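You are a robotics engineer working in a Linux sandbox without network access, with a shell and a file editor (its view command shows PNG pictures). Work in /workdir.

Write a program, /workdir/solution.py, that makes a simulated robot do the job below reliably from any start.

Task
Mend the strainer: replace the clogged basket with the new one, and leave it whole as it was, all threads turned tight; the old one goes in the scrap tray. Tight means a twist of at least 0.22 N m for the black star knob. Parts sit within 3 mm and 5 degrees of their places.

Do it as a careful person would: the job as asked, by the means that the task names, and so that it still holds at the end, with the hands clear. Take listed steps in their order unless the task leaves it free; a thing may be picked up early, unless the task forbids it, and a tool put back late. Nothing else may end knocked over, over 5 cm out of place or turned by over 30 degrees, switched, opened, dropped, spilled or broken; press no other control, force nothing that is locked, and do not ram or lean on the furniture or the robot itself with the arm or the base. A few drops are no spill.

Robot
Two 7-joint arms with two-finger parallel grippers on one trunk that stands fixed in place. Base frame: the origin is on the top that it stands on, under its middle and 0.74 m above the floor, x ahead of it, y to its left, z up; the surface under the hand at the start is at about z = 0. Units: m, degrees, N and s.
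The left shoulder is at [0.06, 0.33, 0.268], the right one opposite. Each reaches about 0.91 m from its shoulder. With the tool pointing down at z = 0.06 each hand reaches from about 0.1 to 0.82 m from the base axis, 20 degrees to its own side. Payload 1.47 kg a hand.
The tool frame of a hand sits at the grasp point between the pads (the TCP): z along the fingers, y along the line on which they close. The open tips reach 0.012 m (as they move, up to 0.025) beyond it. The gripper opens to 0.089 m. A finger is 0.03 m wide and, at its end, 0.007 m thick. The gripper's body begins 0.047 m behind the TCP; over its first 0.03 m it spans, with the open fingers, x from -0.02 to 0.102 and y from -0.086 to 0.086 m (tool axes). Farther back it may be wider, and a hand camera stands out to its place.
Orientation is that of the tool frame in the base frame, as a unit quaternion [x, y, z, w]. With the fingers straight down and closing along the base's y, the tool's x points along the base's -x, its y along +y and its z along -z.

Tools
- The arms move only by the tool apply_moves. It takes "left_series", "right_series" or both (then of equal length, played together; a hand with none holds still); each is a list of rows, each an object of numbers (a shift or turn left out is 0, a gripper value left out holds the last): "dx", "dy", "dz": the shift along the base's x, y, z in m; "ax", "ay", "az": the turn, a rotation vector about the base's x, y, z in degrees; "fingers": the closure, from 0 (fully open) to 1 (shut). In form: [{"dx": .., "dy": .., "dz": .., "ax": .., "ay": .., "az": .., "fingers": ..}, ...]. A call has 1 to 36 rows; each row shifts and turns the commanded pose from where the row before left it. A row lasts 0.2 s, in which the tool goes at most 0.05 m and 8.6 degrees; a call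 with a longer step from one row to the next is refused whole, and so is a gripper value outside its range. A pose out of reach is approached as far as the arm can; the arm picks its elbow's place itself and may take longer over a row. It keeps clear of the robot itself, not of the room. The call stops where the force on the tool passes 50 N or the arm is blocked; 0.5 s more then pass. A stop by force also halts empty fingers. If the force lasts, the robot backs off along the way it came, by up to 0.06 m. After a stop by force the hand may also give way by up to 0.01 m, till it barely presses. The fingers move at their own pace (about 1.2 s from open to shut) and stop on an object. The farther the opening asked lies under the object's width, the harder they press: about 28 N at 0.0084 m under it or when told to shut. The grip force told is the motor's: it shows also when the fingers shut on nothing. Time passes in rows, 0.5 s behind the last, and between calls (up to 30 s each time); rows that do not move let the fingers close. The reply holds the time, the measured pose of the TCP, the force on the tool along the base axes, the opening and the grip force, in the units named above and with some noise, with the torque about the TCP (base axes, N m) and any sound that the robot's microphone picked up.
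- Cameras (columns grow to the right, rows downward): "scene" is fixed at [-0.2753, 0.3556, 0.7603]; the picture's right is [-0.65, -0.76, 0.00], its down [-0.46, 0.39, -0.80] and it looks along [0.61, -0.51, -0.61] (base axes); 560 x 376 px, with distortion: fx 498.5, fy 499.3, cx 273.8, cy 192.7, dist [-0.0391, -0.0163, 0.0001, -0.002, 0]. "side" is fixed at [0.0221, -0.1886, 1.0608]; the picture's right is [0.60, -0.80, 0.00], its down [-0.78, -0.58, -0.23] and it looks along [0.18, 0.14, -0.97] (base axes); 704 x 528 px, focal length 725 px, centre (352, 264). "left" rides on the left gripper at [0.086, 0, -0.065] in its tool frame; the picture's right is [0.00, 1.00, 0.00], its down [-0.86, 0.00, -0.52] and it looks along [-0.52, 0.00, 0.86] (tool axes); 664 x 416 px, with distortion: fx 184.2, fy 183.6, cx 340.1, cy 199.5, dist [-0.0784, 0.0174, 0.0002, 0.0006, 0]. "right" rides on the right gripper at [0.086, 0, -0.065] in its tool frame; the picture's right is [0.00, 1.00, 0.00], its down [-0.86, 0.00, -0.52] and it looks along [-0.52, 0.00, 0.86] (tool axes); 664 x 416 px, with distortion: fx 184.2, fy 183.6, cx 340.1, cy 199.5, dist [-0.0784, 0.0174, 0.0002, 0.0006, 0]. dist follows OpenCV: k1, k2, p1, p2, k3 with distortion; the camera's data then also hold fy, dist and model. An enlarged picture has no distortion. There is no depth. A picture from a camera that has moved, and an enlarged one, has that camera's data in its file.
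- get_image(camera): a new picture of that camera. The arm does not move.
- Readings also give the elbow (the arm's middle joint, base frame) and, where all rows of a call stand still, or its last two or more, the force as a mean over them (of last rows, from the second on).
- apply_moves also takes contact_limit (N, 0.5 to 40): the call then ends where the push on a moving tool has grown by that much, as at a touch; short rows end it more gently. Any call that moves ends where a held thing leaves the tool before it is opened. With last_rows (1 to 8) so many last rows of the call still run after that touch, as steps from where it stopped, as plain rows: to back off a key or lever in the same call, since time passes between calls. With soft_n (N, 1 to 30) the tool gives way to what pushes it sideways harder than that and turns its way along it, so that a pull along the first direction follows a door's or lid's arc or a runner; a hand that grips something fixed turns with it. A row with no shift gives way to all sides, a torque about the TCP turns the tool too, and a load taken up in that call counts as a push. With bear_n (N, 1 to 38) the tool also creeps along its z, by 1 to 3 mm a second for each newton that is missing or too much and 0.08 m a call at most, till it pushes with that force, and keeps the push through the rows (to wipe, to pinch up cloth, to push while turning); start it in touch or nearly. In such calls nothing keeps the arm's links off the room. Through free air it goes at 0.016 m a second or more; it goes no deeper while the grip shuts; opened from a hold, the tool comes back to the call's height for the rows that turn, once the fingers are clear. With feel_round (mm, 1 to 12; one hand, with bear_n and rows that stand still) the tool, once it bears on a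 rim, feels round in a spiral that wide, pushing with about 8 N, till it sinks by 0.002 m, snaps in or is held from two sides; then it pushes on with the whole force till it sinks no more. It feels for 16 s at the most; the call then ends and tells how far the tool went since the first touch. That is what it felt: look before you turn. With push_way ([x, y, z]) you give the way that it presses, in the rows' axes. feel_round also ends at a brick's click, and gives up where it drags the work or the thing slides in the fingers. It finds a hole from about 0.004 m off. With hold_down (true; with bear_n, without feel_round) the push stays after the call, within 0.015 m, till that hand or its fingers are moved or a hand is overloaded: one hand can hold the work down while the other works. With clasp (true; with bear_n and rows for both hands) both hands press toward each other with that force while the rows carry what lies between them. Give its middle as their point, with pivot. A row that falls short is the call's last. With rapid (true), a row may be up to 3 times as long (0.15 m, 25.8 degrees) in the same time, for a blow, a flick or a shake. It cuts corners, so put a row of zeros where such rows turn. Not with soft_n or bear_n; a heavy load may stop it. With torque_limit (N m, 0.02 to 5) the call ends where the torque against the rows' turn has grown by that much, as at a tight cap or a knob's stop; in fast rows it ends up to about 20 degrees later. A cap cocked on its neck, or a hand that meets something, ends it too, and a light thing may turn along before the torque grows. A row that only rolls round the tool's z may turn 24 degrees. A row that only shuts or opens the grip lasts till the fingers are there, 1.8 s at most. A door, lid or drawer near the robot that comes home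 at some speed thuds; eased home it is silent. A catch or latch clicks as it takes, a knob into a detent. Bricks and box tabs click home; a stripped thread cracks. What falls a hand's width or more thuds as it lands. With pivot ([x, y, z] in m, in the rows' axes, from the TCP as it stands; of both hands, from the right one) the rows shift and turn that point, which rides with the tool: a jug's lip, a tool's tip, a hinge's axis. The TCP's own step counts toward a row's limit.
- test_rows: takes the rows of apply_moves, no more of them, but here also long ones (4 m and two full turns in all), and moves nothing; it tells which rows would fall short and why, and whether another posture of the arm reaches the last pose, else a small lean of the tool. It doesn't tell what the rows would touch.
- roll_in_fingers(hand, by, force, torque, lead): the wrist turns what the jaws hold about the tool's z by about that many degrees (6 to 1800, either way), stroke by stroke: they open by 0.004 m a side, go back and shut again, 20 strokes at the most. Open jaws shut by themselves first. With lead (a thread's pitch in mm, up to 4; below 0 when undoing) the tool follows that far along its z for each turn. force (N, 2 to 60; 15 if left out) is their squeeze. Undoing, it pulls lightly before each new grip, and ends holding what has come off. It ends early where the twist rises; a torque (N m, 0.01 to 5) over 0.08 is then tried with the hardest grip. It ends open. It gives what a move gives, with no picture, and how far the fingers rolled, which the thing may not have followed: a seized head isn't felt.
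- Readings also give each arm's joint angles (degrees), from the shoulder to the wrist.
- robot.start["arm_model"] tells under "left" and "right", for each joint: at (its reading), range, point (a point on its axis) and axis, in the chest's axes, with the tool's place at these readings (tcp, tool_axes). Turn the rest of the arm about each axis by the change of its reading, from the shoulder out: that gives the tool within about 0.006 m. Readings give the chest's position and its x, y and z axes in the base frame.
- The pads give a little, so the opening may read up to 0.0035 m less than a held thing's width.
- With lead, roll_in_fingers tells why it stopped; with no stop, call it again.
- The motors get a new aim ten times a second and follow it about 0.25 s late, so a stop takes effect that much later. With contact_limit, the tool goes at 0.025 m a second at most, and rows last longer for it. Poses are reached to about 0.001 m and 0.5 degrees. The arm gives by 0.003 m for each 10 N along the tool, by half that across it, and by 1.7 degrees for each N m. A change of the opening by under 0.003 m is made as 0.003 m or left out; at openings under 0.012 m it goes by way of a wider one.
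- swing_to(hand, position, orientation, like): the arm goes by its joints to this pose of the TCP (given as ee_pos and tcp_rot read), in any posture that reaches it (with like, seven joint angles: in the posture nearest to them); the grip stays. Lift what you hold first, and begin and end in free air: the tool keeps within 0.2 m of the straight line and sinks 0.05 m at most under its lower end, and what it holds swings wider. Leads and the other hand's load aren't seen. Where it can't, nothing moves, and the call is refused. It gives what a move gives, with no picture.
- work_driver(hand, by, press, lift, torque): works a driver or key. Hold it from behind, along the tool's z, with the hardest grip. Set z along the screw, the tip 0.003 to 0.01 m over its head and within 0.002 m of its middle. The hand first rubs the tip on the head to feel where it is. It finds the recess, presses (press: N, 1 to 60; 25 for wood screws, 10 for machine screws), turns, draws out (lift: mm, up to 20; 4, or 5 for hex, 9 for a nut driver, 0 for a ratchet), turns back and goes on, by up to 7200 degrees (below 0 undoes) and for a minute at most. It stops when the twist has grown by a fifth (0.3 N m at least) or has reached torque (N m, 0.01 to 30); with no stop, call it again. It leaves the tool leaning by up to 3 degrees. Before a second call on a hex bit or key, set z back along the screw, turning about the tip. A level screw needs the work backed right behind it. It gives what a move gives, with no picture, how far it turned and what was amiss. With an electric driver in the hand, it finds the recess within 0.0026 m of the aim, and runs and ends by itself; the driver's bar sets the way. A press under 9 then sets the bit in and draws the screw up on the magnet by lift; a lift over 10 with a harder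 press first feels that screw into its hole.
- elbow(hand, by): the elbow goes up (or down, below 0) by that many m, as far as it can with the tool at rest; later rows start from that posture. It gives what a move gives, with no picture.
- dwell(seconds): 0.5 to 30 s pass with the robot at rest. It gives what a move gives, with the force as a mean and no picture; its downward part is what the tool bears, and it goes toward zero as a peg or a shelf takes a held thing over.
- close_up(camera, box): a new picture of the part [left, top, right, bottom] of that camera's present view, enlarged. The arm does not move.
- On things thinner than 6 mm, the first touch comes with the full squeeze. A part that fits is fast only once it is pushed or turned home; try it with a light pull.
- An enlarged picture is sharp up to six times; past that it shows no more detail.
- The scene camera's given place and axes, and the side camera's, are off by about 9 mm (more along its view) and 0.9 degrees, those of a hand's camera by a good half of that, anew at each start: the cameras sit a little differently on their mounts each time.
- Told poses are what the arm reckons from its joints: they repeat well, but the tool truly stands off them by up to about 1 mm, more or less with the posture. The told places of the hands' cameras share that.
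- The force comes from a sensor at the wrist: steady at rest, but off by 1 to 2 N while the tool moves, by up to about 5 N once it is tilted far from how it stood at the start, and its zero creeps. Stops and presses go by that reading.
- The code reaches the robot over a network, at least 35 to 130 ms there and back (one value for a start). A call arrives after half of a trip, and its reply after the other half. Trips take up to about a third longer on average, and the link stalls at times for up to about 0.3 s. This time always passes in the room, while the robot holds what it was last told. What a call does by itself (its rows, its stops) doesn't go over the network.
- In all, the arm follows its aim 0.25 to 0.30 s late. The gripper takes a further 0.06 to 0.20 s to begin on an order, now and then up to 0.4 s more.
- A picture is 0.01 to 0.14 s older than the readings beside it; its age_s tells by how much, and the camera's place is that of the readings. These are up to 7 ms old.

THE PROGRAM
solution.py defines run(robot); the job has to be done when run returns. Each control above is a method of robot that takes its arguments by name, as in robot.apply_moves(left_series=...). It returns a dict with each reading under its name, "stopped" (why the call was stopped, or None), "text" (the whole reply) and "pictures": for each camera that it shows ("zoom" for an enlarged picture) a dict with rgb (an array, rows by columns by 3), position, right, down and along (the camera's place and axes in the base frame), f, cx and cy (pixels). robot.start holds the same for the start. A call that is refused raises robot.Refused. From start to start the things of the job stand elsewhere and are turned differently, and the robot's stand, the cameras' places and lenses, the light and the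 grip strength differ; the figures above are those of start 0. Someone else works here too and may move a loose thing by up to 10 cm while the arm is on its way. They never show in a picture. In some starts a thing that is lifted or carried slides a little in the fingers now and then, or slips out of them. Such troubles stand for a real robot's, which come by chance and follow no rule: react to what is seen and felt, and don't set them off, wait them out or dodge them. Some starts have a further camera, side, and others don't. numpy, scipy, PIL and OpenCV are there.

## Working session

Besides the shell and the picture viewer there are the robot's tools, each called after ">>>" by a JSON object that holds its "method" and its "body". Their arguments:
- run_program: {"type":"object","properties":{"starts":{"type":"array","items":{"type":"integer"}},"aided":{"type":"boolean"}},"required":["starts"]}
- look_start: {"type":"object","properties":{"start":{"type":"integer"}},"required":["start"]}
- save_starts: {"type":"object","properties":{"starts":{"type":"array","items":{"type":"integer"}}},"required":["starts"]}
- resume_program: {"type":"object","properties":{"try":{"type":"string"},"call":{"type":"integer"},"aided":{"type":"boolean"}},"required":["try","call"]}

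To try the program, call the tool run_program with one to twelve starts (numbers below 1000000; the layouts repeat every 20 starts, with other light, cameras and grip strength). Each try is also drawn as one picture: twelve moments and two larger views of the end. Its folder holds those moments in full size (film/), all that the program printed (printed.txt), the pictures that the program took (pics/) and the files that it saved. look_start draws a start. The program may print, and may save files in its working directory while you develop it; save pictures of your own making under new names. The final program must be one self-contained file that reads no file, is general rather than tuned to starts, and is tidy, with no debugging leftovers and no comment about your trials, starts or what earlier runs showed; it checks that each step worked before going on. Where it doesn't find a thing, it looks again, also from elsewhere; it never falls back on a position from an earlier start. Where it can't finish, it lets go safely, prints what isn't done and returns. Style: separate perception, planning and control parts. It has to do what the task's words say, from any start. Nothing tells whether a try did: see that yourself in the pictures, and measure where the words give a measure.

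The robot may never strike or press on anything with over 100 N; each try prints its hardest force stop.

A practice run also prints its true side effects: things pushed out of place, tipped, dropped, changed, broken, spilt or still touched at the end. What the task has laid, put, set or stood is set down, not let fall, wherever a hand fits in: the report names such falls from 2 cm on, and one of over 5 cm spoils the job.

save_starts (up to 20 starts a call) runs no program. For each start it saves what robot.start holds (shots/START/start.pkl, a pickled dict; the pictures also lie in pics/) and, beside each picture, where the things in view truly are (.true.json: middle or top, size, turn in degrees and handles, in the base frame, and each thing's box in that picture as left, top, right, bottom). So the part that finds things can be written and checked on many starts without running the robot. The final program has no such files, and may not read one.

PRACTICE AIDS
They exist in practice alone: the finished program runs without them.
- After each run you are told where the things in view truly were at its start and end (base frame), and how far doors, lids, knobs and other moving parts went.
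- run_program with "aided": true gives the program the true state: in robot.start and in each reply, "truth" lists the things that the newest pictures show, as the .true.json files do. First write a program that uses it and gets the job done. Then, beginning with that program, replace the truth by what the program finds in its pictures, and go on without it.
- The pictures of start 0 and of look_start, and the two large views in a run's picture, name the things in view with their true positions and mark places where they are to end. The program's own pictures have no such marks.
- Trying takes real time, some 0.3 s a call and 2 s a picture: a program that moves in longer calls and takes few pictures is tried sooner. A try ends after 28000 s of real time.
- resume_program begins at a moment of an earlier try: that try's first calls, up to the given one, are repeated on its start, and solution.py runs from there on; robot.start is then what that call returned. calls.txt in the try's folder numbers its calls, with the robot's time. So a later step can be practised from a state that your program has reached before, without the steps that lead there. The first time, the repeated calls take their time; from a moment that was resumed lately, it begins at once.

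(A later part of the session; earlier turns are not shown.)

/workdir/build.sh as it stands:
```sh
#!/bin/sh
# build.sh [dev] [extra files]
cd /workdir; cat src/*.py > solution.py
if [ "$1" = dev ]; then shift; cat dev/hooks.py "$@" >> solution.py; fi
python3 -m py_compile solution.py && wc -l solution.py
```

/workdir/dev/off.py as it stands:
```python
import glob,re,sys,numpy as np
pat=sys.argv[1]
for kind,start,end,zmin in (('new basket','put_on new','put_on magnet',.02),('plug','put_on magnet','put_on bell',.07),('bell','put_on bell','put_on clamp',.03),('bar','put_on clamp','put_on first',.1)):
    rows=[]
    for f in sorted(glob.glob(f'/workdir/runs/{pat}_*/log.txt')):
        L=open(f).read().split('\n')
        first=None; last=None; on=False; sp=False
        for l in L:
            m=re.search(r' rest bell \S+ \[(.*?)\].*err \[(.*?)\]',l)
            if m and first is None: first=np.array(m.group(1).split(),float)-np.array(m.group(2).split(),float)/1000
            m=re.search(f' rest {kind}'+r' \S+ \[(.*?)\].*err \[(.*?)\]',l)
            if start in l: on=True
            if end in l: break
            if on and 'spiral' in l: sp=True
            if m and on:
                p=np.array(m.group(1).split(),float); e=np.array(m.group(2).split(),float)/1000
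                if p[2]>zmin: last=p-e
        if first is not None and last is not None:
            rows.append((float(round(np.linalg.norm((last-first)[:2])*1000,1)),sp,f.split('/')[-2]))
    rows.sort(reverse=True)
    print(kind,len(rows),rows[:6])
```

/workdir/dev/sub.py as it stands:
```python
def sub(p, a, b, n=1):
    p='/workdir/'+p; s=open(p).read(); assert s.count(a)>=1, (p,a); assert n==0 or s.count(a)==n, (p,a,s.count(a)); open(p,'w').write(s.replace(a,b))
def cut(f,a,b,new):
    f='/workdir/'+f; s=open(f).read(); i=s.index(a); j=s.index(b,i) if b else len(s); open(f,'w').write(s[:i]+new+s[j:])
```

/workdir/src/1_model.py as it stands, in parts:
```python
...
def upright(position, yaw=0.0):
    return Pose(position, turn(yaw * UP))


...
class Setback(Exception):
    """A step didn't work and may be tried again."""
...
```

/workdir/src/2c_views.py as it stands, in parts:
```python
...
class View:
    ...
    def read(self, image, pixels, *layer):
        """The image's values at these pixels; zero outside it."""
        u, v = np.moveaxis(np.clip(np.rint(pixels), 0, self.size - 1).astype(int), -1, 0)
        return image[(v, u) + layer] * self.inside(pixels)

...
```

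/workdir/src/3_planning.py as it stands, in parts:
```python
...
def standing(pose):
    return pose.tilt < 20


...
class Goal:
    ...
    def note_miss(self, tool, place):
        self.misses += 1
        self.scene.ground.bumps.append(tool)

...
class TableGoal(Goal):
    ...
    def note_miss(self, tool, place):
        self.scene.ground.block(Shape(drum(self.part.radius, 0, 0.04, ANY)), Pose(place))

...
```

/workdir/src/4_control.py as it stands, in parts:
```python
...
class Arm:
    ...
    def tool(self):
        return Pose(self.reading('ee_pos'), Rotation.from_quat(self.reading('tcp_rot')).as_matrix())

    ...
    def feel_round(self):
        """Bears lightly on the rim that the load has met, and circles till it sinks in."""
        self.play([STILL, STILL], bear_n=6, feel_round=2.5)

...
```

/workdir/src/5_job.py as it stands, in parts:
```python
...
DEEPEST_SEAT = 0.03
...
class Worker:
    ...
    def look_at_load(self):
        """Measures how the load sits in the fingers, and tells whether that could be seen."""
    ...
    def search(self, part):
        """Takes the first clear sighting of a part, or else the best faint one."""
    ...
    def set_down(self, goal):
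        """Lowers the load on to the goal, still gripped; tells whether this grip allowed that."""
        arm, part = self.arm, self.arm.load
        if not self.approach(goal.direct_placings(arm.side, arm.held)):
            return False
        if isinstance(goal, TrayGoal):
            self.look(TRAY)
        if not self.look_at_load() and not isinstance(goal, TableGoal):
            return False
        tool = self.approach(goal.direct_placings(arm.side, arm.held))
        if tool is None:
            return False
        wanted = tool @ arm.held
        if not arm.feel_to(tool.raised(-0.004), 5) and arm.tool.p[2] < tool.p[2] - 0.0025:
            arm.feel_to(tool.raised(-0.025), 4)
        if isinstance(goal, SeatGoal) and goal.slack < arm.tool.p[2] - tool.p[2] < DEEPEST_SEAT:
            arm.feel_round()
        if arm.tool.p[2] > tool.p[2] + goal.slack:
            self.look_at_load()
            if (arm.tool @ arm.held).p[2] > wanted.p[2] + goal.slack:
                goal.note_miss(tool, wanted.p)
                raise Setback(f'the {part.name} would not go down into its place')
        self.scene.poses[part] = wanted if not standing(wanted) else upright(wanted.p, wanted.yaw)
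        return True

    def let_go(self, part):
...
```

```bash
cd /workdir && for r in 028_start577 025_start529 021_start304 025_start531 028_start575; do echo "== $r"; grep ' calib \| rest bell' runs/$r/log.txt | head -2 | sed 's/  */ /g' | cut -c1-120;  grep -v '   ~' runs/$r/log.txt | awk '/put_on new/{f=1} /put_on bell/{f=0} f' | grep 'held\|rest\|felt True' | sed 's/  */ /g' | cut -c1-120; done
```

```text
== 028_start577
 23 35.2 calib 0.63 [0.5001 0.009 0. ] yaw 0 tilt 0 [-2.1 -1.8 -0.7] err [ 0.1 -1. 0. ] ttilt 0
 205 351.2 rest bell 0.70 [0.5001 0.0091 0.0441] yaw -0 tilt 0 err [ 0.1 -0.9 0.1] ttilt 0
 313 484.0 rest new basket 0.69 [ 0.6733 -0.0965 0.0001] yaw -2 tilt 0 err [ 0.3 -0.5 0.1] ttilt 0
 319 490.6 rest new basket 0.63 [ 0.673 -0.0968 0.0002] yaw -3 tilt 0 err [-0. -0.8 0.2] ttilt 0
 325 499.8 held new basket 0.61 moved [-0.6 0.2 0.5] lean -0.0 err [-1. -1.1 0. ] ttilt 1
 330 509.4 felt True dz 4.1 [0.1 0.3 0.4]
 334 512.9 rest new basket 0.72 [0.5012 0.0093 0.0301] yaw 44 tilt 0 err [ 0.2 -0.7 0.1] ttilt 0
 339 518.9 rest plug 0.84 [ 0.4196 0.1292 -0. ] yaw 135 tilt 0 err [ 0.6 -0.8 -0.5] ttilt 0
 345 525.2 rest plug 0.68 [ 0.4198 0.1291 -0. ] yaw 135 tilt 0 err [ 0.8 -0.9 -0.5] ttilt 0
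 351 532.6 held plug 0.41 moved [-0.2 0.3 0.1] lean -0.1 err [-0.6 -0.7 0. ] ttilt 0
 356 540.1 felt True dz 3.6 [-0.4 0.1 0.6]
 362 544.7 rest plug 0.73 [0.502 0.0083 0.088 ] yaw 45 tilt 0 err [-0. -0.7 -0.5] ttilt 0
== 025_start529
 23 40.4 calib 0.66 [ 0.2107 -0.0994 0. ] yaw 90 tilt 0 [3.9 0. 4.4] err [0.7 0.6 0. ] ttilt 0
 253 431.1 rest bell 0.71 [ 0.2108 -0.0991 0.044 ] yaw 89 tilt 0 err [0.8 0.9 0. ] ttilt 0
 368 576.7 rest new basket 0.60 [ 0.0043 -0.223 -0.0002] yaw 1 tilt 0 err [ 0.3 0. -0.2] ttilt 0
 374 584.3 rest new basket 0.56 [ 0.0058 -0.2249 -0.0004] yaw 1 tilt 0 err [ 1.8 -1.9 -0.4] ttilt 0
 407 612.0 held new basket 0.67 moved [-0.2 -0.2 0. ] lean -30.2 err [ 3. 0.1 -0.3] ttilt 0
 412 618.5 felt True dz 3.8 [-0.2 0.3 0.6]
 418 623.4 rest new basket 0.59 [ 0.4686 0.2003 -0.0001] yaw -179 tilt 0 err [ 0.6 -0.7 -0.1] ttilt 0
 430 644.8 rest new basket 0.61 [ 0.4684 0.2015 -0.0001] yaw -179 tilt 0 err [ 0.4 0.5 -0.1] ttilt 0
 436 652.2 rest new basket 0.63 [ 0.4682 0.2018 -0.0001] yaw 180 tilt 0 err [ 0.2 0.8 -0.1] ttilt 0
 443 666.2 held new basket 0.61 moved [-0.7 -0.9 -0. ] lean 0.1 err [-0. 1.1 -0.3] ttilt 0
 447 675.3 felt True dz 3.8 [-0.1 -0.1 0.5]
 453 681.0 rest new basket 0.54 [ 0.2112 -0.1004 0.03 ] yaw -45 tilt 0 err [0.2 0.6 0. ] ttilt 0
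 458 687.4 rest plug 0.85 [0.1712 0.0602 0. ] yaw -105 tilt 0 err [ 1.2 0.2 -0.5] ttilt 0
 464 694.1 rest plug 0.67 [ 0.1711 0.0605 -0. ] yaw -105 tilt 0 err [ 1.1 0.5 -0.5] ttilt 0
 470 703.0 held plug 0.41 moved [ 0.1 -0.6 0.9] lean -0.1 err [-0.3 0.9 -0.8] ttilt 0
 475 709.8 felt True dz 3.3 [ 0.1 -0.2 0.5]
 481 715.3 rest plug 0.80 [ 0.2111 -0.101 0.088 ] yaw -45 tilt 0 err [ 0.1 1. -0.5] ttilt 0
== 021_start304
 23 36.9 calib 0.58 [ 0.5002 -0.0104 0. ] yaw 0 tilt 0 [-0.7 2.4 -1.5] err [ 0.2 -0.4 0. ] ttilt 0
 197 342.2 rest bell 0.73 [ 0.5 -0.0099 0.0439] yaw 1 tilt 0 err [ 0. 0.1 -0.1] ttilt 0
 279 450.0 rest new basket 0.63 [0.5013 0.1742 0. ] yaw -1 tilt 0 err [-0.7 0.2 0. ] ttilt 0
 285 456.8 rest new basket 0.57 [ 0.5014 0.1746 -0. ] yaw -1 tilt 0 err [-0.6 0.6 -0. ] ttilt 0
 291 465.2 held new basket 0.55 moved [-0.6 0.5 0. ] lean 0.4 err [-0. 0.9 0.5] ttilt 0
 296 475.0 felt True dz 4.1 [ 0.4 -0.2 0.9]
 301 479.5 rest new basket 0.61 [ 0.502 -0.009 0.03 ] yaw 47 tilt 0 err [ 1. 2. -0.] ttilt 0
 306 486.1 rest plug 0.70 [0.2794 0.1086 0. ] yaw 45 tilt 0 err [-0.6 0.6 -0.5] ttilt 0
 312 492.4 rest plug 0.50 [0.2792 0.1085 0. ] yaw 45 tilt 0 err [-0.8 0.5 -0.5] ttilt 0
 315 496.6 . apply_moves stopped in row 9 (right hand): the held thing left the tool; the commanded pose is now the meas
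 336 521.2 rest plug 0.76 [0.3512 0.082 0. ] yaw -2 tilt 0 err [-0.8 -0. -0.5] ttilt 0
 342 527.5 rest plug 0.48 [0.3512 0.0824 0. ] yaw -1 tilt 0 err [-0.8 0.4 -0.5] ttilt 0
 348 535.7 held plug 0.44 moved [0.1 0.5 0.2] lean -0.5 err [-0.3 0.5 -0.5] ttilt 0
 353 543.5 felt True dz 4.0 [ 0.3 -0.3 1.1]
 359 548.3 rest plug 0.79 [ 0.5022 -0.0105 0.088 ] yaw 45 tilt 0 err [ 0.2 0.5 -0.5] ttilt 0
== 025_start531
 23 36.7 calib 0.65 [ 0.5009 -0.0096 0. ] yaw 0 tilt 0 [-1.3 -1.3 -7.4] err [0.9 0.4 0. ] ttilt 0
 222 381.6 rest bell 0.79 [ 0.5008 -0.0097 0.044 ] yaw -0 tilt 0 err [0.8 0.3 0. ] ttilt 0
 298 484.6 rest new basket 0.68 [ 0.6652 -0.0393 0.0001] yaw -0 tilt 0 err [0.2 0.7 0.1] ttilt 0
 304 492.1 rest new basket 0.61 [ 0.6652 -0.0394 -0. ] yaw 0 tilt 0 err [ 0.2 0.6 -0. ] ttilt 0
 310 501.6 held new basket 0.57 moved [-0.2 0.6 -0.1] lean 0.0 err [ 0.6 0. -0.5] ttilt 0
 315 511.0 felt True dz 3.7 [-0.4 0.3 0.5]
 319 514.3 rest new basket 0.61 [ 0.5036 -0.0076 0.03 ] yaw 47 tilt 0 err [2.6 2.4 0. ] ttilt 0
 324 521.0 rest plug 0.82 [ 0.1807 0.1088 -0.0001] yaw 45 tilt 0 err [ 0.7 -0.2 -0.6] ttilt 0
 329 526.5 rest plug 0.58 [ 0.1805 0.1086 -0.0001] yaw 44 tilt 0 err [ 0.5 -0.4 -0.6] ttilt 0
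 335 537.1 held plug 0.36 moved [-0.3 0.5 -0. ] lean 0.2 err [-0.1 0.3 -0.1] ttilt 1
 340 544.6 felt True dz 3.9 [ 0.2 0.4 -0.6]
 344 547.8 rest plug 0.80 [ 0.5024 -0.0096 0.088 ] yaw 45 tilt 0 err [ 0.4 0.4 -0.5] ttilt 0
== 028_start575
 23 35.0 calib 0.65 [ 0.2602 -0.0494 0. ] yaw 90 tilt 0 [0. 2.1 3.9] err [0.2 0.6 0. ] ttilt 0
 207 356.4 rest bell 0.77 [ 0.2604 -0.0496 0.044 ] yaw 89 tilt 0 err [0.4 0.4 0. ] ttilt 0
 347 527.2 rest new basket 0.61 [ 0.3994 -0.2769 0.0001] yaw 1 tilt 0 err [0.4 0.1 0.1] ttilt 0
 353 533.9 rest new basket 0.64 [ 0.3995 -0.2767 0.0001] yaw 1 tilt 0 err [0.5 0.3 0.1] ttilt 0
 358 543.1 held new basket 0.56 moved [-0.8 0.1 0.2] lean 0.1 err [0.9 0.3 0.1] ttilt 0
 363 552.6 felt True dz 3.8 [ 0.1 -0.3 0.3]
 369 557.8 rest new basket 0.62 [ 0.2622 -0.0463 0.03 ] yaw 45 tilt 0 err [ 2.2 1.7 -0. ] ttilt 0
 374 564.0 rest plug 0.81 [0.1413 0.0313 0. ] yaw 31 tilt 0 err [ 0.3 0.3 -0.5] ttilt 0
 380 570.3 rest plug 0.49 [ 0.141 0.0312 -0. ] yaw 31 tilt 0 err [-0. 0.2 -0.5] ttilt 0
 386 578.4 held plug 0.41 moved [-0.1 -0.1 0.1] lean 0.0 err [ 0.1 0.6 -0. ] ttilt 0
 391 585.2 felt True dz 3.8 [ 0.5 -0.2 0.2]
 395 588.3 rest plug 0.80 [ 0.2607 -0.0494 0.088 ] yaw 45 tilt 0 err [ 0.7 0.6 -0.5] ttilt 0
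```

```bash
cd /workdir && cat > dev/off2.py <<'EOF'
import glob,re,sys,numpy as np
np.set_printoptions(precision=1,suppress=True)
pat=sys.argv[1]
V=lambda s:np.array(s.split(),float)
for kind,start,end,zmin in (('new basket','put_on new','put_on magnet',.02),('plug','put_on magnet','put_on bell',.07),('bell','put_on bell','put_on clamp',.03)):
    rows=[]
    for f in sorted(glob.glob(f'/workdir/runs/{pat}_*/log.txt')):
        L=open(f).read().split('\n')
        site=None; on=False; ats=[]; res=None; sp=False
        for l in L:
            m=re.search(r' calib \S+ \[(.*?)\].*err \[(.*?)\]',l)
            if m and site is None: site=V(m.group(1)); true=site-V(m.group(2))/1000
            if start in l: on=True
            if end in l: break
            if not on: continue
            if 'spiral' in l: sp=True
            m=re.search(r' at (\S+) \[(.*?)\] yaw (\S+)',l)
            if m: ats.append(V(m.group(2))); side=m.group(1); yaw=m.group(3)
            m=re.search(f' rest {kind}'+r' \S+ \[(.*?)\].*err \[(.*?)\]',l)
            if m and V(m.group(1))[2]>zmin:
                p=V(m.group(1)); t=p-V(m.group(2))/1000
                res=(np.linalg.norm((t-true)[:2])*1000,f[14:26],side[0],yaw,site[:2]*100,'true',(t-true)[:2]*1000,'meas',(p-site)[:2]*1000,'hover',(ats[-2]-site)[:2]*1000,'release',(ats[-1]-site)[:2]*1000,'siteerr',(site-true)[:2]*1000,sp)
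        if res: rows.append(res)
    rows.sort(key=lambda r:-r[0])
    print(kind,len(rows))
    for r in rows[:12]: print('  ',f'{r[0]:.1f}',*r[1:])
    A=np.array([np.r_[r[6],r[12],r[14]] for r in rows if not r[-1]])
    print('  rms true',np.sqrt((A[:,:2]**2).sum(1).mean()).round(2),'release',np.sqrt((A[:,2:4]**2).sum(1).mean()).round(2),'true-release',np.sqrt(((A[:,:2]-A[:,2:4])**2).sum(1).mean()).round(2))
EOF
python3 dev/off2.py '02[1-9]'
```

```text
new basket 70
   2.2 021_start319 l 1 [36.1 20.7] true [-2.  1.] meas [-1.4  0.5] hover [-0.8 -0.3] release [-4.2  2.6] siteerr [-0.3  1.6] True
   2.0 022_start408 r 45 [31.  -9.8] true [2. 0.] meas [1.1 0. ] hover [ 0.8 -0.2] release [ 1.2 -1.4] siteerr [-0.2  1.6] False
   2.0 028_start575 r 45 [26.  -4.9] true [0. 2.] meas [2.  3.1] hover [1.5 1.5] release [0.8 2.3] siteerr [0.2 0.6] False
   1.4 026_start541 l -135 [ 25.9 -15. ] true [-1. -1.] meas [-0.7 -0.8] hover [-1.2 -1.7] release [ 0.3 -1.5] siteerr [-1.   0.1] False
   1.4 029_start590 l -44 [50.1  1. ] true [1. 1.] meas [1.1 0.4] hover [0.3 0. ] release [ 0.4 -0.2] siteerr [ 1.5 -0.2] False
   1.4 022_start306 r -0 [14.8  0.7] true [1. 1.] meas [3.6 0.6] hover [0.6 0.1] release [0.3 1. ] siteerr [-0.5  0. ] False
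   1.4 022_start415 r 45 [26. -5.] true [1. 1.] meas [2.3 3. ] hover [-0.3  0.1] release [-0.8  0.2] siteerr [0.4 0.5] False
   1.4 025_start529 l -45 [21.1 -9.9] true [ 1. -1.] meas [ 0.5 -1. ] hover [-0.5 -0.8] release [-0.7 -2.5] siteerr [0.7 0.6] False
   1.4 026_start543 r -45 [25.9 -4.9] true [-1. -1.] meas [ 0.9 -2.2] hover [-0.5 -0.7] release [-1.2  0.5] siteerr [-0.8  1.1] False
   1.4 028_start572 r -46 [50.   0.8] true [ 1. -1.] meas [0.8 0. ] hover [ 1.2 -0.2] release [ 1.7 -0.9] siteerr [ 0.  -1.6] False
   1.4 029_start582 r 46 [31.  -9.9] true [-1.  1.] meas [-1.2  0.6] hover [-0.6  0.1] release [-3.5  0.7] siteerr [-0.3  0.8] True
   1.4 021_start304 r 46 [50. -1.] true [ 1. -1.] meas [1.8 1.4] hover [-0.2  1.1] release [-0.1  1.2] siteerr [ 0.2 -0.4] False
  rms true 0.97 release 1.39 true-release 1.27
plug 69
   2.2 025_start529 l -45 [21.1 -9.9] true [ 1. -2.] meas [ 0.4 -1.6] hover [-0.3 -0.1] release [-0.8 -1.2] siteerr [0.7 0.6] False
   2.2 021_start304 r 45 [50. -1.] true [ 2. -1.] meas [ 2.  -0.1] hover [-1.   0.9] release [ 1.1 -0.1] siteerr [ 0.2 -0.4] False
   2.2 028_start577 r 45 [50.   0.9] true [ 2. -1.] meas [ 1.9 -0.7] hover [-1.  -0.3] release [ 1.1 -0.2] siteerr [ 0.1 -1. ] False
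   2.0 021_start313 l -45 [50.   1.1] true [2. 0.] meas [1.7 0.4] hover [-1.   1.7] release [-1.2  2.5] siteerr [0.3 1.5] True
   2.0 022_start416 r 45 [30.9 -9.8] true [0. 2.] meas [0.2 1.2] hover [ 0.9 -0.3] release [ 0.1 -0.3] siteerr [-1.   1.5] False
   2.0 025_start531 r 45 [50.1 -1. ] true [2. 0.] meas [1.5 0. ] hover [-1.1  0.7] release [0.9 0.5] siteerr [0.9 0.4] False
   1.4 025_start524 r 46 [50. -1.] true [1. 1.] meas [0.6 0.3] hover [-0.5  0.4] release [-1.5  0.9] siteerr [ 0.4 -0.2] False
   1.4 021_start319 l -0 [36.1 20.7] true [-1.  1.] meas [-0.2  0.6] hover [-0.3 -1. ] release [ 0.4 -0.7] siteerr [-0.3  1.6] False
   1.4 029_start580 r 0 [14.8  0.7] true [1. 1.] meas [0.2 0.7] hover [0.7 0.3] release [0.4 0.7] siteerr [ 0.4 -0.1] False
   1.4 026_start555 r 45 [25.9 -5. ] true [-1.  1.] meas [-0.8  0.6] hover [-0.7 -0.5] release [-0.5  0.9] siteerr [-1.3 -0.4] False
   1.4 025_start533 l -45 [50.   1.1] true [ 1. -1.] meas [ 1.7 -1.1] hover [ 0.7 -1.7] release [ 1.2 -1.8] siteerr [-0.2  1.2] False
   1.4 026_start541 l -45 [ 25.9 -15. ] true [ 1. -1.] meas [ 1.  -0.5] hover [0.2 0.7] release [0.3 0.3] siteerr [-1.   0.1] False
  rms true 1.06 release 1.15 true-release 1.32
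bell 69
   2.2 029_start585 l 1 [36.  20.4] true [ 2. -1.] meas [ 1.8 -0.2] hover [1.4 1.2] release [3.6 0.4] siteerr [-1.3 -0.9] True
   2.0 028_start574 l 46 [25.9 -4.9] true [ 0. -2.] meas [ 0.  -1.9] hover [0.4 0. ] release [ 0.8 -3.3] siteerr [-0.7  0.9] True
   1.4 021_start313 l -46 [50.   1.1] true [1. 1.] meas [1.2 1.1] hover [-1.7  0.7] release [0.4 1.3] siteerr [0.3 1.5] True
   1.4 029_start590 l -44 [50.1  1. ] true [1. 1.] meas [0.5 0.3] hover [-0.7  0.3] release [ 0.2 -0.6] siteerr [ 1.5 -0.2] False
   1.4 028_start566 r 0 [14.7  0.6] true [1. 1.] meas [0.7 0.5] hover [0.8 0.5] release [1.  0.7] siteerr [-0.6 -1. ] False
   1.4 022_start414 l -135 [26.1 -5.1] true [ 1. -1.] meas [ 0.5 -0.8] hover [1.1 1.8] release [0.6 2.3] siteerr [ 0.7 -1.4] False
   1.4 026_start554 l 45 [25.9 -5. ] true [-1.  1.] meas [-1.   0.8] hover [1.5 1.2] release [1.4 1.7] siteerr [-1.   0.4] False
   1.0 025_start524 r 46 [50. -1.] true [1. 0.] meas [0.9 0.3] hover [-0.1  0.6] release [-0.3  0.6] siteerr [ 0.4 -0.2] False
   1.0 025_start500 l 0 [14.8  0.8] true [ 1. -0.] meas [0.3 0.4] hover [-1.  -0.3] release [-1.4 -0.2] siteerr [0.3 1. ] False
   1.0 021_start300 l 1 [14.7  0.5] true [1. 0.] meas [0.7 0.4] hover [0.  1.2] release [-0.2  1.4] siteerr [-0.7 -1.8] False
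   1.0 021_start304 r 45 [50. -1.] true [ 0. -1.] meas [0.  0.2] hover [-0.4  0. ] release [-0.6 -0.3] siteerr [ 0.2 -0.4] False
   1.0 021_start305 l 1 [36.1 20.4] true [1. 0.] meas [1.  0.3] hover [-0.1  1. ] release [0.  1.6] siteerr [-0.4 -1.2] False
  rms true 0.77 release 1.21 true-release 1.36
```

```bash
cd /workdir && python3 - <<'EOF'
exec(open('/workdir/dev/sub.py').read())
sub('src/5_job.py','''        if isinstance(goal, SeatGoal) and goal.slack < arm.tool.p[2] - tool.p[2] < DEEPEST_SEAT:
            arm.feel_round()
        if arm.tool.p[2] > tool.p[2] + goal.slack:
            self.look_at_load()
            if (arm.tool @ arm.held).p[2] > wanted.p[2] + goal.slack:
                goal.note_miss(tool, wanted.p)
                raise Setback(f'the {part.name} would not go down into its place')
        self.scene.poses[part] = wanted if not standing(wanted) else upright(wanted.p, wanted.yaw)
        return True
''','''        excess = self.height_over(wanted, goal.slack)
        if isinstance(goal, SeatGoal) and goal.slack < excess < DEEPEST_SEAT:
            arm.feel_round()
            excess = self.height_over(wanted, goal.slack)
        if excess > goal.slack:
            goal.note_miss(tool, wanted.p)
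            raise Setback(f'the {part.name} would not go down into its place')
        self.scene.poses[part] = wanted if not standing(wanted) else upright(wanted.p, wanted.yaw)
        return True

    def height_over(self, place, slack):
        """How far the load is over its place. If that seems too far, it may have slid, and is looked at."""
        arm = self.arm
        if (arm.tool @ arm.held).p[2] > place.p[2] + slack:
            self.look_at_load()
        return (arm.tool @ arm.held).p[2] - place.p[2]
''')
EOF
for f in runs/02[1-9]_*/log.txt; do grep -v '   ~' $f | grep -A1 'felt True\|spiral' | grep ' held ' | sed 's/  */ /g' | sed "s#^#${f:5:12} #" | cut -c1-130; done | head -50
```

```text
021_start300  650 1000.0 . apply_moves stopped in row 2 (left hand): it sank and bears again, or is held from two sides; the comma
021_start305  414 665.2 . apply_moves stopped in row 2 (left hand): it sank and bears again, or is held from two sides; the comman
021_start312  561 851.6 . apply_moves stopped in row 2 (right hand): it sank and bears again, or is held from two sides; the comma
021_start313  391 640.8 held bell 0.64 moved [-0.6 -0.6 4.5] lean -0.0 err [0.1 1.3 0.4] ttilt 0
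022_start406  476 714.9 . apply_moves stopped in row 2 (right hand): it sank and bears again, or is held from two sides; the comma
023_start510  312 496.6 held knob 0.36 moved [-0.1 -0.2 -0.2] lean 164.8 err [-0.5 0.2 -0.1] ttilt 105
024_start525  704 952.6 held new basket 0.09 moved [-11.1 0. 17.1] lean 41.7 err [-4.1 16.7 3.5] ttilt 0
024_start525  718 972.2 held new basket 0.13 moved [-2. -0.3 12.4] lean 41.8 err [-16.9 -4.6 13.8] ttilt 0
024_start525  733 996.6 held new basket 0.16 moved [-12. -0.1 -5.5] lean 77.9 err [20.8 -5.4 17.1] ttilt 2
024_start525  746 1010.0 held new basket 0.10 moved [-9.1 -0.1 8.8] lean 54.0 err [ 16.3 -16.8 8.6] ttilt 0
024_start525  756 1019.6 held new basket 0.11 moved [-0.2 -0.1 12.1] lean 41.1 err [ 11.2 -19.6 12.9] ttilt 0
024_start525  771 1038.8 held new basket 0.12 moved [-3.7 -0.1 12. ] lean 44.5 err [-18.9 11.1 11. ] ttilt 0
024_start525  785 1056.0 held new basket 0.13 moved [-20.2 0.1 -1.4] lean 77.8 err [-20.1 11.6 2.6] ttilt 0
024_start525  798 1070.2 held new basket 0.07 moved [-7.8 -0.1 -7.1] lean 77.0 err [-0.2 24.6 16.2] ttilt 0
024_start525  811 1089.0 held new basket 0.14 moved [-9. -0.1 17.5] lean 41.1 err [21.7 -5.7 2.2] ttilt 0
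024_start525  824 1105.0 held new basket 0.13 moved [-5.4 -0. 11.3] lean 47.2 err [-19.4 10.8 9.5] ttilt 0
024_start525  842 1135.7 held new basket 0.11 moved [-6.5 -0.2 11.8] lean 47.6 err [-18.4 11. 9.7] ttilt 3
024_start525  856 1151.3 held new basket 0.07 moved [-10.4 -0.2 17. ] lean 41.8 err [-17.1 10.5 3.2] ttilt 3
025_start526  424 670.1 . apply_moves stopped in row 2 (right hand): it sank and bears again, or is held from two sides; the comma
025_start531  484 768.5 . apply_moves stopped in row 2 (right hand): it sank and bears again, or is held from two sides; the comma
026_start543  557 887.3 . apply_moves stopped in row 2 (right hand): it sank and bears again, or is held from two sides; the comma
026_start545  409 667.9 . apply_moves stopped in row 2 (left hand): it sank and bears again, or is held from two sides; the comman
026_start548  411 637.5 . apply_moves stopped in row 2 (right hand): it sank and bears again, or is held from two sides; the comma
028_start574  407 624.6 held bell 0.62 moved [0.3 0.1 3.3] lean -0.4 err [-0.8 1.6 0.5] ttilt 1
028_start579  438 655.7 . apply_moves stopped in row 2 (left hand): it sank and bears again, or is held from two sides; the comman
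029_start580  557 874.2 held knob 0.31 moved [ 0.6 0. -0.5] lean 165.1 err [-0.8 0.5 -1.8] ttilt 106
029_start582  310 514.9 . apply_moves stopped in row 2 (right hand): it sank and bears again, or is held from two sides; the comma
029_start582  311 514.9 held new basket 0.72 moved [0.5 0.1 5.7] lean 0.4 err [0.2 0.2 0.2] ttilt 1
029_start585  300 501.1 . apply_moves stopped in row 2 (left hand): it sank and bears again, or is held from two sides; the comman
029_start585  353 590.6 held bell 0.57 moved [-0.1 -0.1 5.8] lean 0.2 err [-0.8 -0.1 0.3] ttilt 0
```

```bash
cd /workdir && ./build.sh dev && df -h /workdir | tail -1 && du -sh runs
```

```text
2280 solution.py
/dev/vda        252G   11G   72G  13% /
8.7G	runs
```

>>> {"method": "run_program", "body": {"starts": [620,623,624,626,627,629,632,633,634,635,637,638], "aided": true}}

```text
start 620: the program ran to its end; ended at 1007 s after 634 calls; force stops 0; side effects: none; picture: runs/030_start620/film.png
truly, at the start (base frame, m): new basket middle [0.293, 0.031, 0.036], turned 72.0 degrees; bell cover middle [0.148, 0.007, 0.098], turned -45.0 degrees; yellow clamp bar middle [0.148, 0.007, 0.158], turned -45.0 degrees; black star knob middle [0.103, 0.052, 0.175], turned -45.0 degrees; black star knob middle [0.194, -0.038, 0.175], turned -45.0 degrees; scrap tray top [0.403, -0.219, 0.004], turned -45.0 degrees; leaflet middle [0.417, 0.198, 0.133], turned -63.0 degrees; scrap tray middle [0.403, -0.219, 0.02], turned -45.0 degrees
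truly, at the end (base frame, m): new basket middle [0.149, 0.007, 0.066], turned -105.0 degrees; bell cover middle [0.149, 0.007, 0.098], turned -46.0 degrees; yellow clamp bar middle [0.148, 0.007, 0.158], turned -45.0 degrees; black star knob middle [0.103, 0.052, 0.175], turned 110.0 degrees; black star knob middle [0.194, -0.038, 0.175], turned 163.0 degrees; clogged basket middle [0.404, -0.22, 0.04], turned -45.0 degrees; scrap tray top [0.403, -0.219, 0.004], turned -45.0 degrees; leaflet middle [0.417, 0.198, 0.133], turned -63.0 degrees
The strainer is mended, and the clogged basket is in the scrap tray.

start 623: the program ran to its end; ended at 1286 s after 893 calls; force stops 0; side effects: none; picture: runs/030_start623/film.png
truly, at the start (base frame, m): new basket middle [0.199, -0.241, 0.036], turned -33.0 degrees; bell cover middle [0.26, -0.05, 0.098], turned -90.0 degrees; yellow clamp bar middle [0.26, -0.05, 0.158], turned -90.0 degrees; black star knob middle [0.26, 0.014, 0.175], turned -90.0 degrees; black star knob middle [0.26, -0.114, 0.175], turned -90.0 degrees; scrap tray top [0.28, -0.39, 0.004], turned -90.0 degrees; leaflet middle [0.502, -0.025, 0.133], turned -79.0 degrees; scrap tray middle [0.28, -0.39, 0.02], turned -90.0 degrees
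truly, at the end (base frame, m): new basket middle [0.26, -0.049, 0.066], turned -110.0 degrees; bell cover middle [0.26, -0.049, 0.098], turned -91.0 degrees; yellow clamp bar middle [0.26, -0.049, 0.158], turned -90.0 degrees; black star knob middle [0.26, 0.014, 0.175], turned 123.0 degrees; black star knob middle [0.26, -0.114, 0.175], turned 110.0 degrees; clogged basket middle [0.302, -0.419, 0.04], turned -120.0 degrees; scrap tray top [0.28, -0.39, 0.004], turned -90.0 degrees; scrap tray middle [0.28, -0.39, 0.02], turned -90.0 degrees
The strainer is mended, and the clogged basket is in the scrap tray.

start 624: the program ran to its end; ended at 896 s after 560 calls; force stops 0; side effects: none; picture: runs/030_start624/film.png
truly, at the start (base frame, m): new basket middle [0.502, 0.174, 0.036], turned 94.0 degrees; bell cover middle [0.5, -0.01, 0.098], turned 180.0 degrees; yellow clamp bar middle [0.5, -0.01, 0.158], turned 180.0 degrees; black star knob middle [0.564, -0.01, 0.175], turned -180.0 degrees; black star knob middle [0.436, -0.01, 0.175], turned -180.0 degrees; scrap tray top [0.16, -0.03, 0.004], turned 180.0 degrees; leaflet middle [0.514, -0.257, 0.076], turned 161.0 degrees
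truly, at the end (base frame, m): new basket middle [0.501, -0.01, 0.066], turned 123.0 degrees; bell cover middle [0.5, -0.01, 0.098], turned 180.0 degrees; yellow clamp bar middle [0.5, -0.01, 0.158], turned -179.0 degrees; black star knob middle [0.564, -0.01, 0.175], turned 28.0 degrees; black star knob middle [0.436, -0.01, 0.175], turned 36.0 degrees; clogged basket middle [0.159, -0.031, 0.04], turned 150.0 degrees; scrap tray top [0.16, -0.03, 0.004], turned 180.0 degrees; leaflet middle [0.514, -0.257, 0.076], turned 161.0 degrees
The strainer is mended, and the clogged basket is in the scrap tray.

start 626: the program ran to its end; ended at 950 s after 590 calls; force stops 0; side effects: none; picture: runs/030_start626/film.png
truly, at the start (base frame, m): new basket middle [0.31, 0.041, 0.036], turned -107.0 degrees; bell cover middle [0.148, 0.007, 0.098], turned -45.0 degrees; yellow clamp bar middle [0.148, 0.007, 0.158], turned -45.0 degrees; black star knob middle [0.103, 0.052, 0.175], turned -45.0 degrees; black star knob middle [0.194, -0.038, 0.175], turned -45.0 degrees; scrap tray top [0.366, -0.137, 0.004], turned 115.0 degrees; leaflet middle [0.347, 0.332, 0.133], turned -47.0 degrees; scrap tray middle [0.366, -0.137, 0.02], turned 115.0 degrees
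truly, at the end (base frame, m): new basket middle [0.149, 0.007, 0.066], turned -106.0 degrees; bell cover middle [0.149, 0.007, 0.098], turned -45.0 degrees; yellow clamp bar middle [0.149, 0.007, 0.158], turned -45.0 degrees; black star knob middle [0.103, 0.052, 0.175], turned 105.0 degrees; black star knob middle [0.194, -0.038, 0.175], turned 172.0 degrees; clogged basket middle [0.365, -0.138, 0.04], turned -45.0 degrees; scrap tray top [0.366, -0.137, 0.004], turned 116.0 degrees; scrap tray middle [0.366, -0.137, 0.02], turned 116.0 degrees
The strainer is mended, and the clogged basket is in the scrap tray.

start 627: the program ran to its end; ended at 985 s after 615 calls; force stops 0; side effects: none; picture: runs/030_start627/film.png
truly, at the start (base frame, m): new basket middle [0.186, -0.146, 0.036], turned 99.0 degrees; bell cover middle [0.31, -0.1, 0.098], turned -90.0 degrees; yellow clamp bar middle [0.31, -0.1, 0.158], turned -90.0 degrees; black star knob middle [0.31, -0.036, 0.175], turned -90.0 degrees; black star knob middle [0.31, -0.164, 0.175], turned -90.0 degrees; scrap tray top [0.33, -0.44, 0.004], turned -90.0 degrees; leaflet middle [0.522, 0.015, 0.133], turned -90.0 degrees; scrap tray middle [0.33, -0.44, 0.02], turned -90.0 degrees
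truly, at the end (base frame, m): new basket middle [0.31, -0.1, 0.066], turned 98.0 degrees; bell cover middle [0.31, -0.1, 0.098], turned -89.0 degrees; yellow clamp bar middle [0.311, -0.099, 0.158], turned -90.0 degrees; black star knob middle [0.31, -0.036, 0.175], turned 123.0 degrees; black star knob middle [0.31, -0.164, 0.175], turned 115.0 degrees; clogged basket middle [0.331, -0.44, 0.04], turned -90.0 degrees; scrap tray top [0.33, -0.44, 0.004], turned -90.0 degrees; scrap tray middle [0.33, -0.44, 0.02], turned -90.0 degrees
The strainer is mended, and the clogged basket is in the scrap tray.

start 629: the program ran to its end; ended at 1120 s after 708 calls; force stops 0; side effects: none; picture: runs/030_start629/film.png
truly, at the start (base frame, m): new basket middle [0.004, -0.223, 0.036], turned 40.0 degrees; bell cover middle [0.21, -0.1, 0.098], turned -90.0 degrees; yellow clamp bar middle [0.21, -0.1, 0.158], turned -90.0 degrees; black star knob middle [0.21, -0.036, 0.175], turned -90.0 degrees; black star knob middle [0.21, -0.164, 0.175], turned -90.0 degrees; scrap tray top [0.26, -0.338, 0.004], turned -23.0 degrees; scrap tray middle [0.26, -0.338, 0.02], turned -23.0 degrees; leaflet middle [0.535, -0.109, 0.133], turned -100.0 degrees
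truly, at the end (base frame, m): new basket middle [0.21, -0.101, 0.066], turned 56.0 degrees; bell cover middle [0.21, -0.101, 0.098], turned -90.0 degrees; yellow clamp bar middle [0.209, -0.101, 0.158], turned -90.0 degrees; black star knob middle [0.21, -0.036, 0.175], turned 122.0 degrees; black star knob middle [0.21, -0.164, 0.175], turned -113.0 degrees; clogged basket middle [0.296, -0.33, 0.04], turned -90.0 degrees; scrap tray top [0.26, -0.338, 0.004], turned -23.0 degrees
The strainer is mended, and the clogged basket is in the scrap tray.

start 632: the program ran to its end; ended at 992 s after 707 calls; force stops 0; side effects: none; picture: runs/030_start632/film.png
truly, at the start (base frame, m): new basket middle [0.605, 0.138, 0.036], turned -148.0 degrees; bell cover middle [0.5, 0.01, 0.098], turned 0.0 degrees; yellow clamp bar middle [0.5, 0.01, 0.158], turned 0.0 degrees; black star knob middle [0.436, 0.01, 0.175], turned 0.0 degrees; black star knob middle [0.564, 0.01, 0.175], turned 0.0 degrees; scrap tray top [0.758, 0.05, 0.004], turned 97.0 degrees; red-plugged valve body middle [0.26, -0.176, 0.027], turned 13.0 degrees; leaflet middle [0.589, 0.307, 0.133], turned -2.0 degrees
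truly, at the end (base frame, m): new basket middle [0.5, 0.01, 0.066], turned -119.0 degrees; magnet plug middle [0.5, 0.011, 0.106], turned 1.0 degrees; bell cover middle [0.5, 0.01, 0.098], turned 0.0 degrees; yellow clamp bar middle [0.501, 0.01, 0.158], turned -1.0 degrees; black star knob middle [0.436, 0.01, 0.175], turned -146.0 degrees; black star knob middle [0.564, 0.01, 0.175], turned -145.0 degrees; clogged basket middle [0.751, 0.05, 0.04], turned 135.0 degrees; scrap tray top [0.758, 0.05, 0.004], turned 97.0 degrees; red-plugged valve body middle [0.26, -0.176, 0.027], turned 13.0 degrees
The strainer is mended, and the clogged basket is in the scrap tray.

start 633: the program ran to its end; ended at 946 s after 625 calls; force stops 0; side effects: none; picture: runs/030_start633/film.png
truly, at the start (base frame, m): new basket middle [0.701, 0.107, 0.036], turned 78.0 degrees; bell cover middle [0.5, 0.01, 0.098], turned 0.0 degrees; yellow clamp bar middle [0.5, 0.01, 0.158], turned 0.0 degrees; black star knob middle [0.436, 0.01, 0.175], turned 0.0 degrees; black star knob middle [0.564, 0.01, 0.175], turned 0.0 degrees; scrap tray top [0.84, 0.03, 0.004], turned 0.0 degrees; red-plugged valve body middle [0.26, -0.176, 0.027], turned 13.0 degrees; leaflet middle [0.444, 0.36, 0.133], turned -10.0 degrees
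truly, at the end (base frame, m): new basket middle [0.5, 0.01, 0.066], turned 79.0 degrees; bell cover middle [0.5, 0.01, 0.098], turned 0.0 degrees; yellow clamp bar middle [0.5, 0.01, 0.158], turned 1.0 degrees; black star knob middle [0.436, 0.01, 0.175], turned -148.0 degrees; black star knob middle [0.564, 0.01, 0.175], turned -147.0 degrees; clogged basket middle [0.81, 0.038, 0.04], turned -135.0 degrees; scrap tray top [0.84, 0.03, 0.004], turned 0.0 degrees; leaflet middle [0.444, 0.36, 0.133], turned -10.0 degrees
The strainer is mended, and the clogged basket is in the scrap tray.

start 634: the program ran to its end; ended at 904 s after 574 calls; force stops 0; side effects: none; picture: runs/030_start634/film.png
truly, at the start (base frame, m): new basket middle [0.298, -0.209, 0.036], turned 161.0 degrees; bell cover middle [0.26, -0.05, 0.098], turned -90.0 degrees; yellow clamp bar middle [0.26, -0.05, 0.158], turned -90.0 degrees; black star knob middle [0.26, 0.014, 0.175], turned -90.0 degrees; black star knob middle [0.26, -0.114, 0.175], turned -90.0 degrees; scrap tray top [0.28, -0.39, 0.004], turned -90.0 degrees; leaflet middle [0.559, -0.091, 0.133], turned -107.0 degrees; scrap tray middle [0.28, -0.39, 0.02], turned -90.0 degrees
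truly, at the end (base frame, m): new basket middle [0.26, -0.051, 0.066], turned 161.0 degrees; bell cover middle [0.261, -0.05, 0.098], turned -89.0 degrees; yellow clamp bar middle [0.26, -0.051, 0.158], turned -90.0 degrees; black star knob middle [0.26, 0.014, 0.175], turned 120.0 degrees; black star knob middle [0.26, -0.114, 0.175], turned 124.0 degrees; clogged basket middle [0.3, -0.364, 0.04], turned 30.0 degrees; scrap tray top [0.28, -0.39, 0.004], turned -90.0 degrees
The strainer is mended, and the clogged basket is in the scrap tray.

start 635: the program ran to its end; ended at 910 s after 602 calls; force stops 0; side effects: none; picture: runs/030_start635/film.png
truly, at the start (base frame, m): new basket middle [0.399, -0.278, 0.036], turned -68.0 degrees; bell cover middle [0.26, -0.05, 0.098], turned -90.0 degrees; yellow clamp bar middle [0.26, -0.05, 0.158], turned -90.0 degrees; black star knob middle [0.26, 0.014, 0.175], turned -90.0 degrees; black star knob middle [0.26, -0.114, 0.175], turned -90.0 degrees; scrap tray top [0.28, -0.39, 0.004], turned -90.0 degrees; leaflet middle [0.505, 0.064, 0.133], turned -73.0 degrees; scrap tray middle [0.28, -0.39, 0.02], turned -90.0 degrees
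truly, at the end (base frame, m): new basket middle [0.261, -0.049, 0.066], turned -24.0 degrees; bell cover middle [0.26, -0.05, 0.098], turned -90.0 degrees; yellow clamp bar middle [0.26, -0.05, 0.158], turned -90.0 degrees; black star knob middle [0.26, 0.014, 0.175], turned 123.0 degrees; black star knob middle [0.26, -0.114, 0.175], turned 119.0 degrees; clogged basket middle [0.279, -0.39, 0.04], turned -135.0 degrees; scrap tray top [0.28, -0.39, 0.004], turned -90.0 degrees; scrap tray middle [0.28, -0.39, 0.02], turned -90.0 degrees
The strainer is mended, and the clogged basket is in the scrap tray.

start 637: the program ran to its end; ended at 892 s after 586 calls; force stops 0; side effects: none; picture: runs/030_start637/film.png
truly, at the start (base frame, m): new basket middle [0.673, -0.096, 0.036], turned 16.0 degrees; bell cover middle [0.5, 0.01, 0.098], turned 0.0 degrees; yellow clamp bar middle [0.5, 0.01, 0.158], turned 0.0 degrees; black star knob middle [0.436, 0.01, 0.175], turned 0.0 degrees; black star knob middle [0.564, 0.01, 0.175], turned 0.0 degrees; scrap tray top [0.84, 0.03, 0.004], turned 0.0 degrees; red-plugged valve body middle [0.26, -0.176, 0.027], turned 13.0 degrees; leaflet middle [0.574, 0.353, 0.133], turned -3.0 degrees
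truly, at the end (base frame, m): new basket middle [0.501, 0.01, 0.066], turned 31.0 degrees; bell cover middle [0.501, 0.01, 0.098], turned 0.0 degrees; yellow clamp bar middle [0.5, 0.011, 0.158], turned 0.0 degrees; black star knob middle [0.436, 0.01, 0.175], turned -149.0 degrees; black star knob middle [0.564, 0.01, 0.175], turned -147.0 degrees; clogged basket middle [0.81, 0.009, 0.04], turned -106.0 degrees; scrap tray top [0.84, 0.03, 0.004], turned 0.0 degrees; red-plugged valve body middle [0.26, -0.176, 0.027], turned 13.0 degrees
The strainer is mended, and the clogged basket is in the scrap tray.

start 638: the program ran to its end; ended at 881 s after 546 calls; force stops 0; side effects: none; picture: runs/030_start638/film.png
truly, at the start (base frame, m): new basket middle [0.41, -0.129, 0.036], turned 117.0 degrees; bell cover middle [0.26, -0.05, 0.098], turned -90.0 degrees; yellow clamp bar middle [0.26, -0.05, 0.158], turned -90.0 degrees; black star knob middle [0.26, 0.014, 0.175], turned -90.0 degrees; black star knob middle [0.26, -0.114, 0.175], turned -90.0 degrees; scrap tray top [0.283, -0.31, 0.004], turned -20.0 degrees; scrap tray middle [0.283, -0.31, 0.02], turned -20.0 degrees; leaflet middle [0.612, 0.066, 0.133], turned -82.0 degrees
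truly, at the end (base frame, m): new basket middle [0.261, -0.051, 0.066], turned 158.0 degrees; bell cover middle [0.26, -0.05, 0.098], turned -91.0 degrees; yellow clamp bar middle [0.26, -0.051, 0.158], turned -91.0 degrees; black star knob middle [0.26, 0.014, 0.175], turned 124.0 degrees; black star knob middle [0.26, -0.114, 0.175], turned 118.0 degrees; clogged basket middle [0.29, -0.292, 0.04], turned -90.0 degrees; scrap tray top [0.283, -0.31, 0.004], turned -20.0 degrees
The strainer is mended, and the clogged basket is in the scrap tray.
```

```bash
cd /workdir; mkdir -p keep/src_030 && cp src/*.py keep/src_030/; for d in runs/030_*; do echo "== $d"; grep -v '   ~' $d/log.txt | grep -B1 '!!\|REFUSED\| spiral' | grep '!!\|REFUSED\| spiral\| held [a-z ]* [0-9]' | sed 's/  */ /g' | cut -c1-110 | head -20; done; python3 dev/off.py 030
```

```text
== runs/030_start620
== runs/030_start623
 5 7.1 REFUSED swing_to it found no way there; nothing moved
 306 493.1 !! Lost the new basket was not where it should be
 379 591.8 held new basket 0.24 moved [-7.5 -0.3 20.5] lean -2.1 err [-6.2 3. 6.3] ttilt 0
 379 591.8 !! Setback the new basket would not go down into its place
 385 604.1 !! Lost the new basket was not where it should be
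 430 657.3 !! Halted a pose was out of reach
 460 671.9 !! Halted a pose was out of reach
 747 1005.7 held knob 0.51 moved [ 0.3 0.1 -0.3] lean 0.4 err [-1.1 0.5 -0.1] ttilt 0
 748 1024.2 spiral [ 0.2589 -0.1138 0.1995]
 806 1142.6 spiral [0.2584 0.0134 0.1994]
== runs/030_start624
== runs/030_start626
 427 666.3 spiral [ 0.193 -0.0383 0.1992]
== runs/030_start627
 400 632.1 !! Lost the clamp bar was not where it should be
== runs/030_start629
 618 974.3 spiral [ 0.2099 -0.0369 0.1999]
== runs/030_start632
== runs/030_start633
 429 636.1 !! Lost the first knob was not where it should be
== runs/030_start634
== runs/030_start635
 5 7.0 REFUSED swing_to it found no way there; nothing moved
== runs/030_start637
 436 637.2 spiral [0.4346 0.01 0.1996]
 493 748.9 spiral [0.5633 0.0104 0.1987]
== runs/030_start638
 460 736.2 spiral [0.2601 0.0147 0.1997]
new basket 12 [(1.4, False, '030_start638'), (1.4, False, '030_start635'), (1.4, False, '030_start624'), (1.0, False, '030_start634'), (1.0, False, '030_start629'), (1.0, False, '030_start626')]
plug 12 [(1.4, False, '030_start629'), (1.4, False, '030_start626'), (1.4, False, '030_start623'), (1.4, False, '030_start620'), (1.0, False, '030_start638'), (1.0, False, '030_start637')]
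bell 12 [(1.0, False, '030_start637'), (1.0, False, '030_start634'), (1.0, False, '030_start629'), (1.0, False, '030_start626'), (1.0, False, '030_start623'), (1.0, False, '030_start620')]
bar 12 [(1.4, False, '030_start629'), (1.4, False, '030_start627'), (1.0, False, '030_start638'), (1.0, False, '030_start637'), (1.0, False, '030_start634'), (1.0, False, '030_start632')]
```

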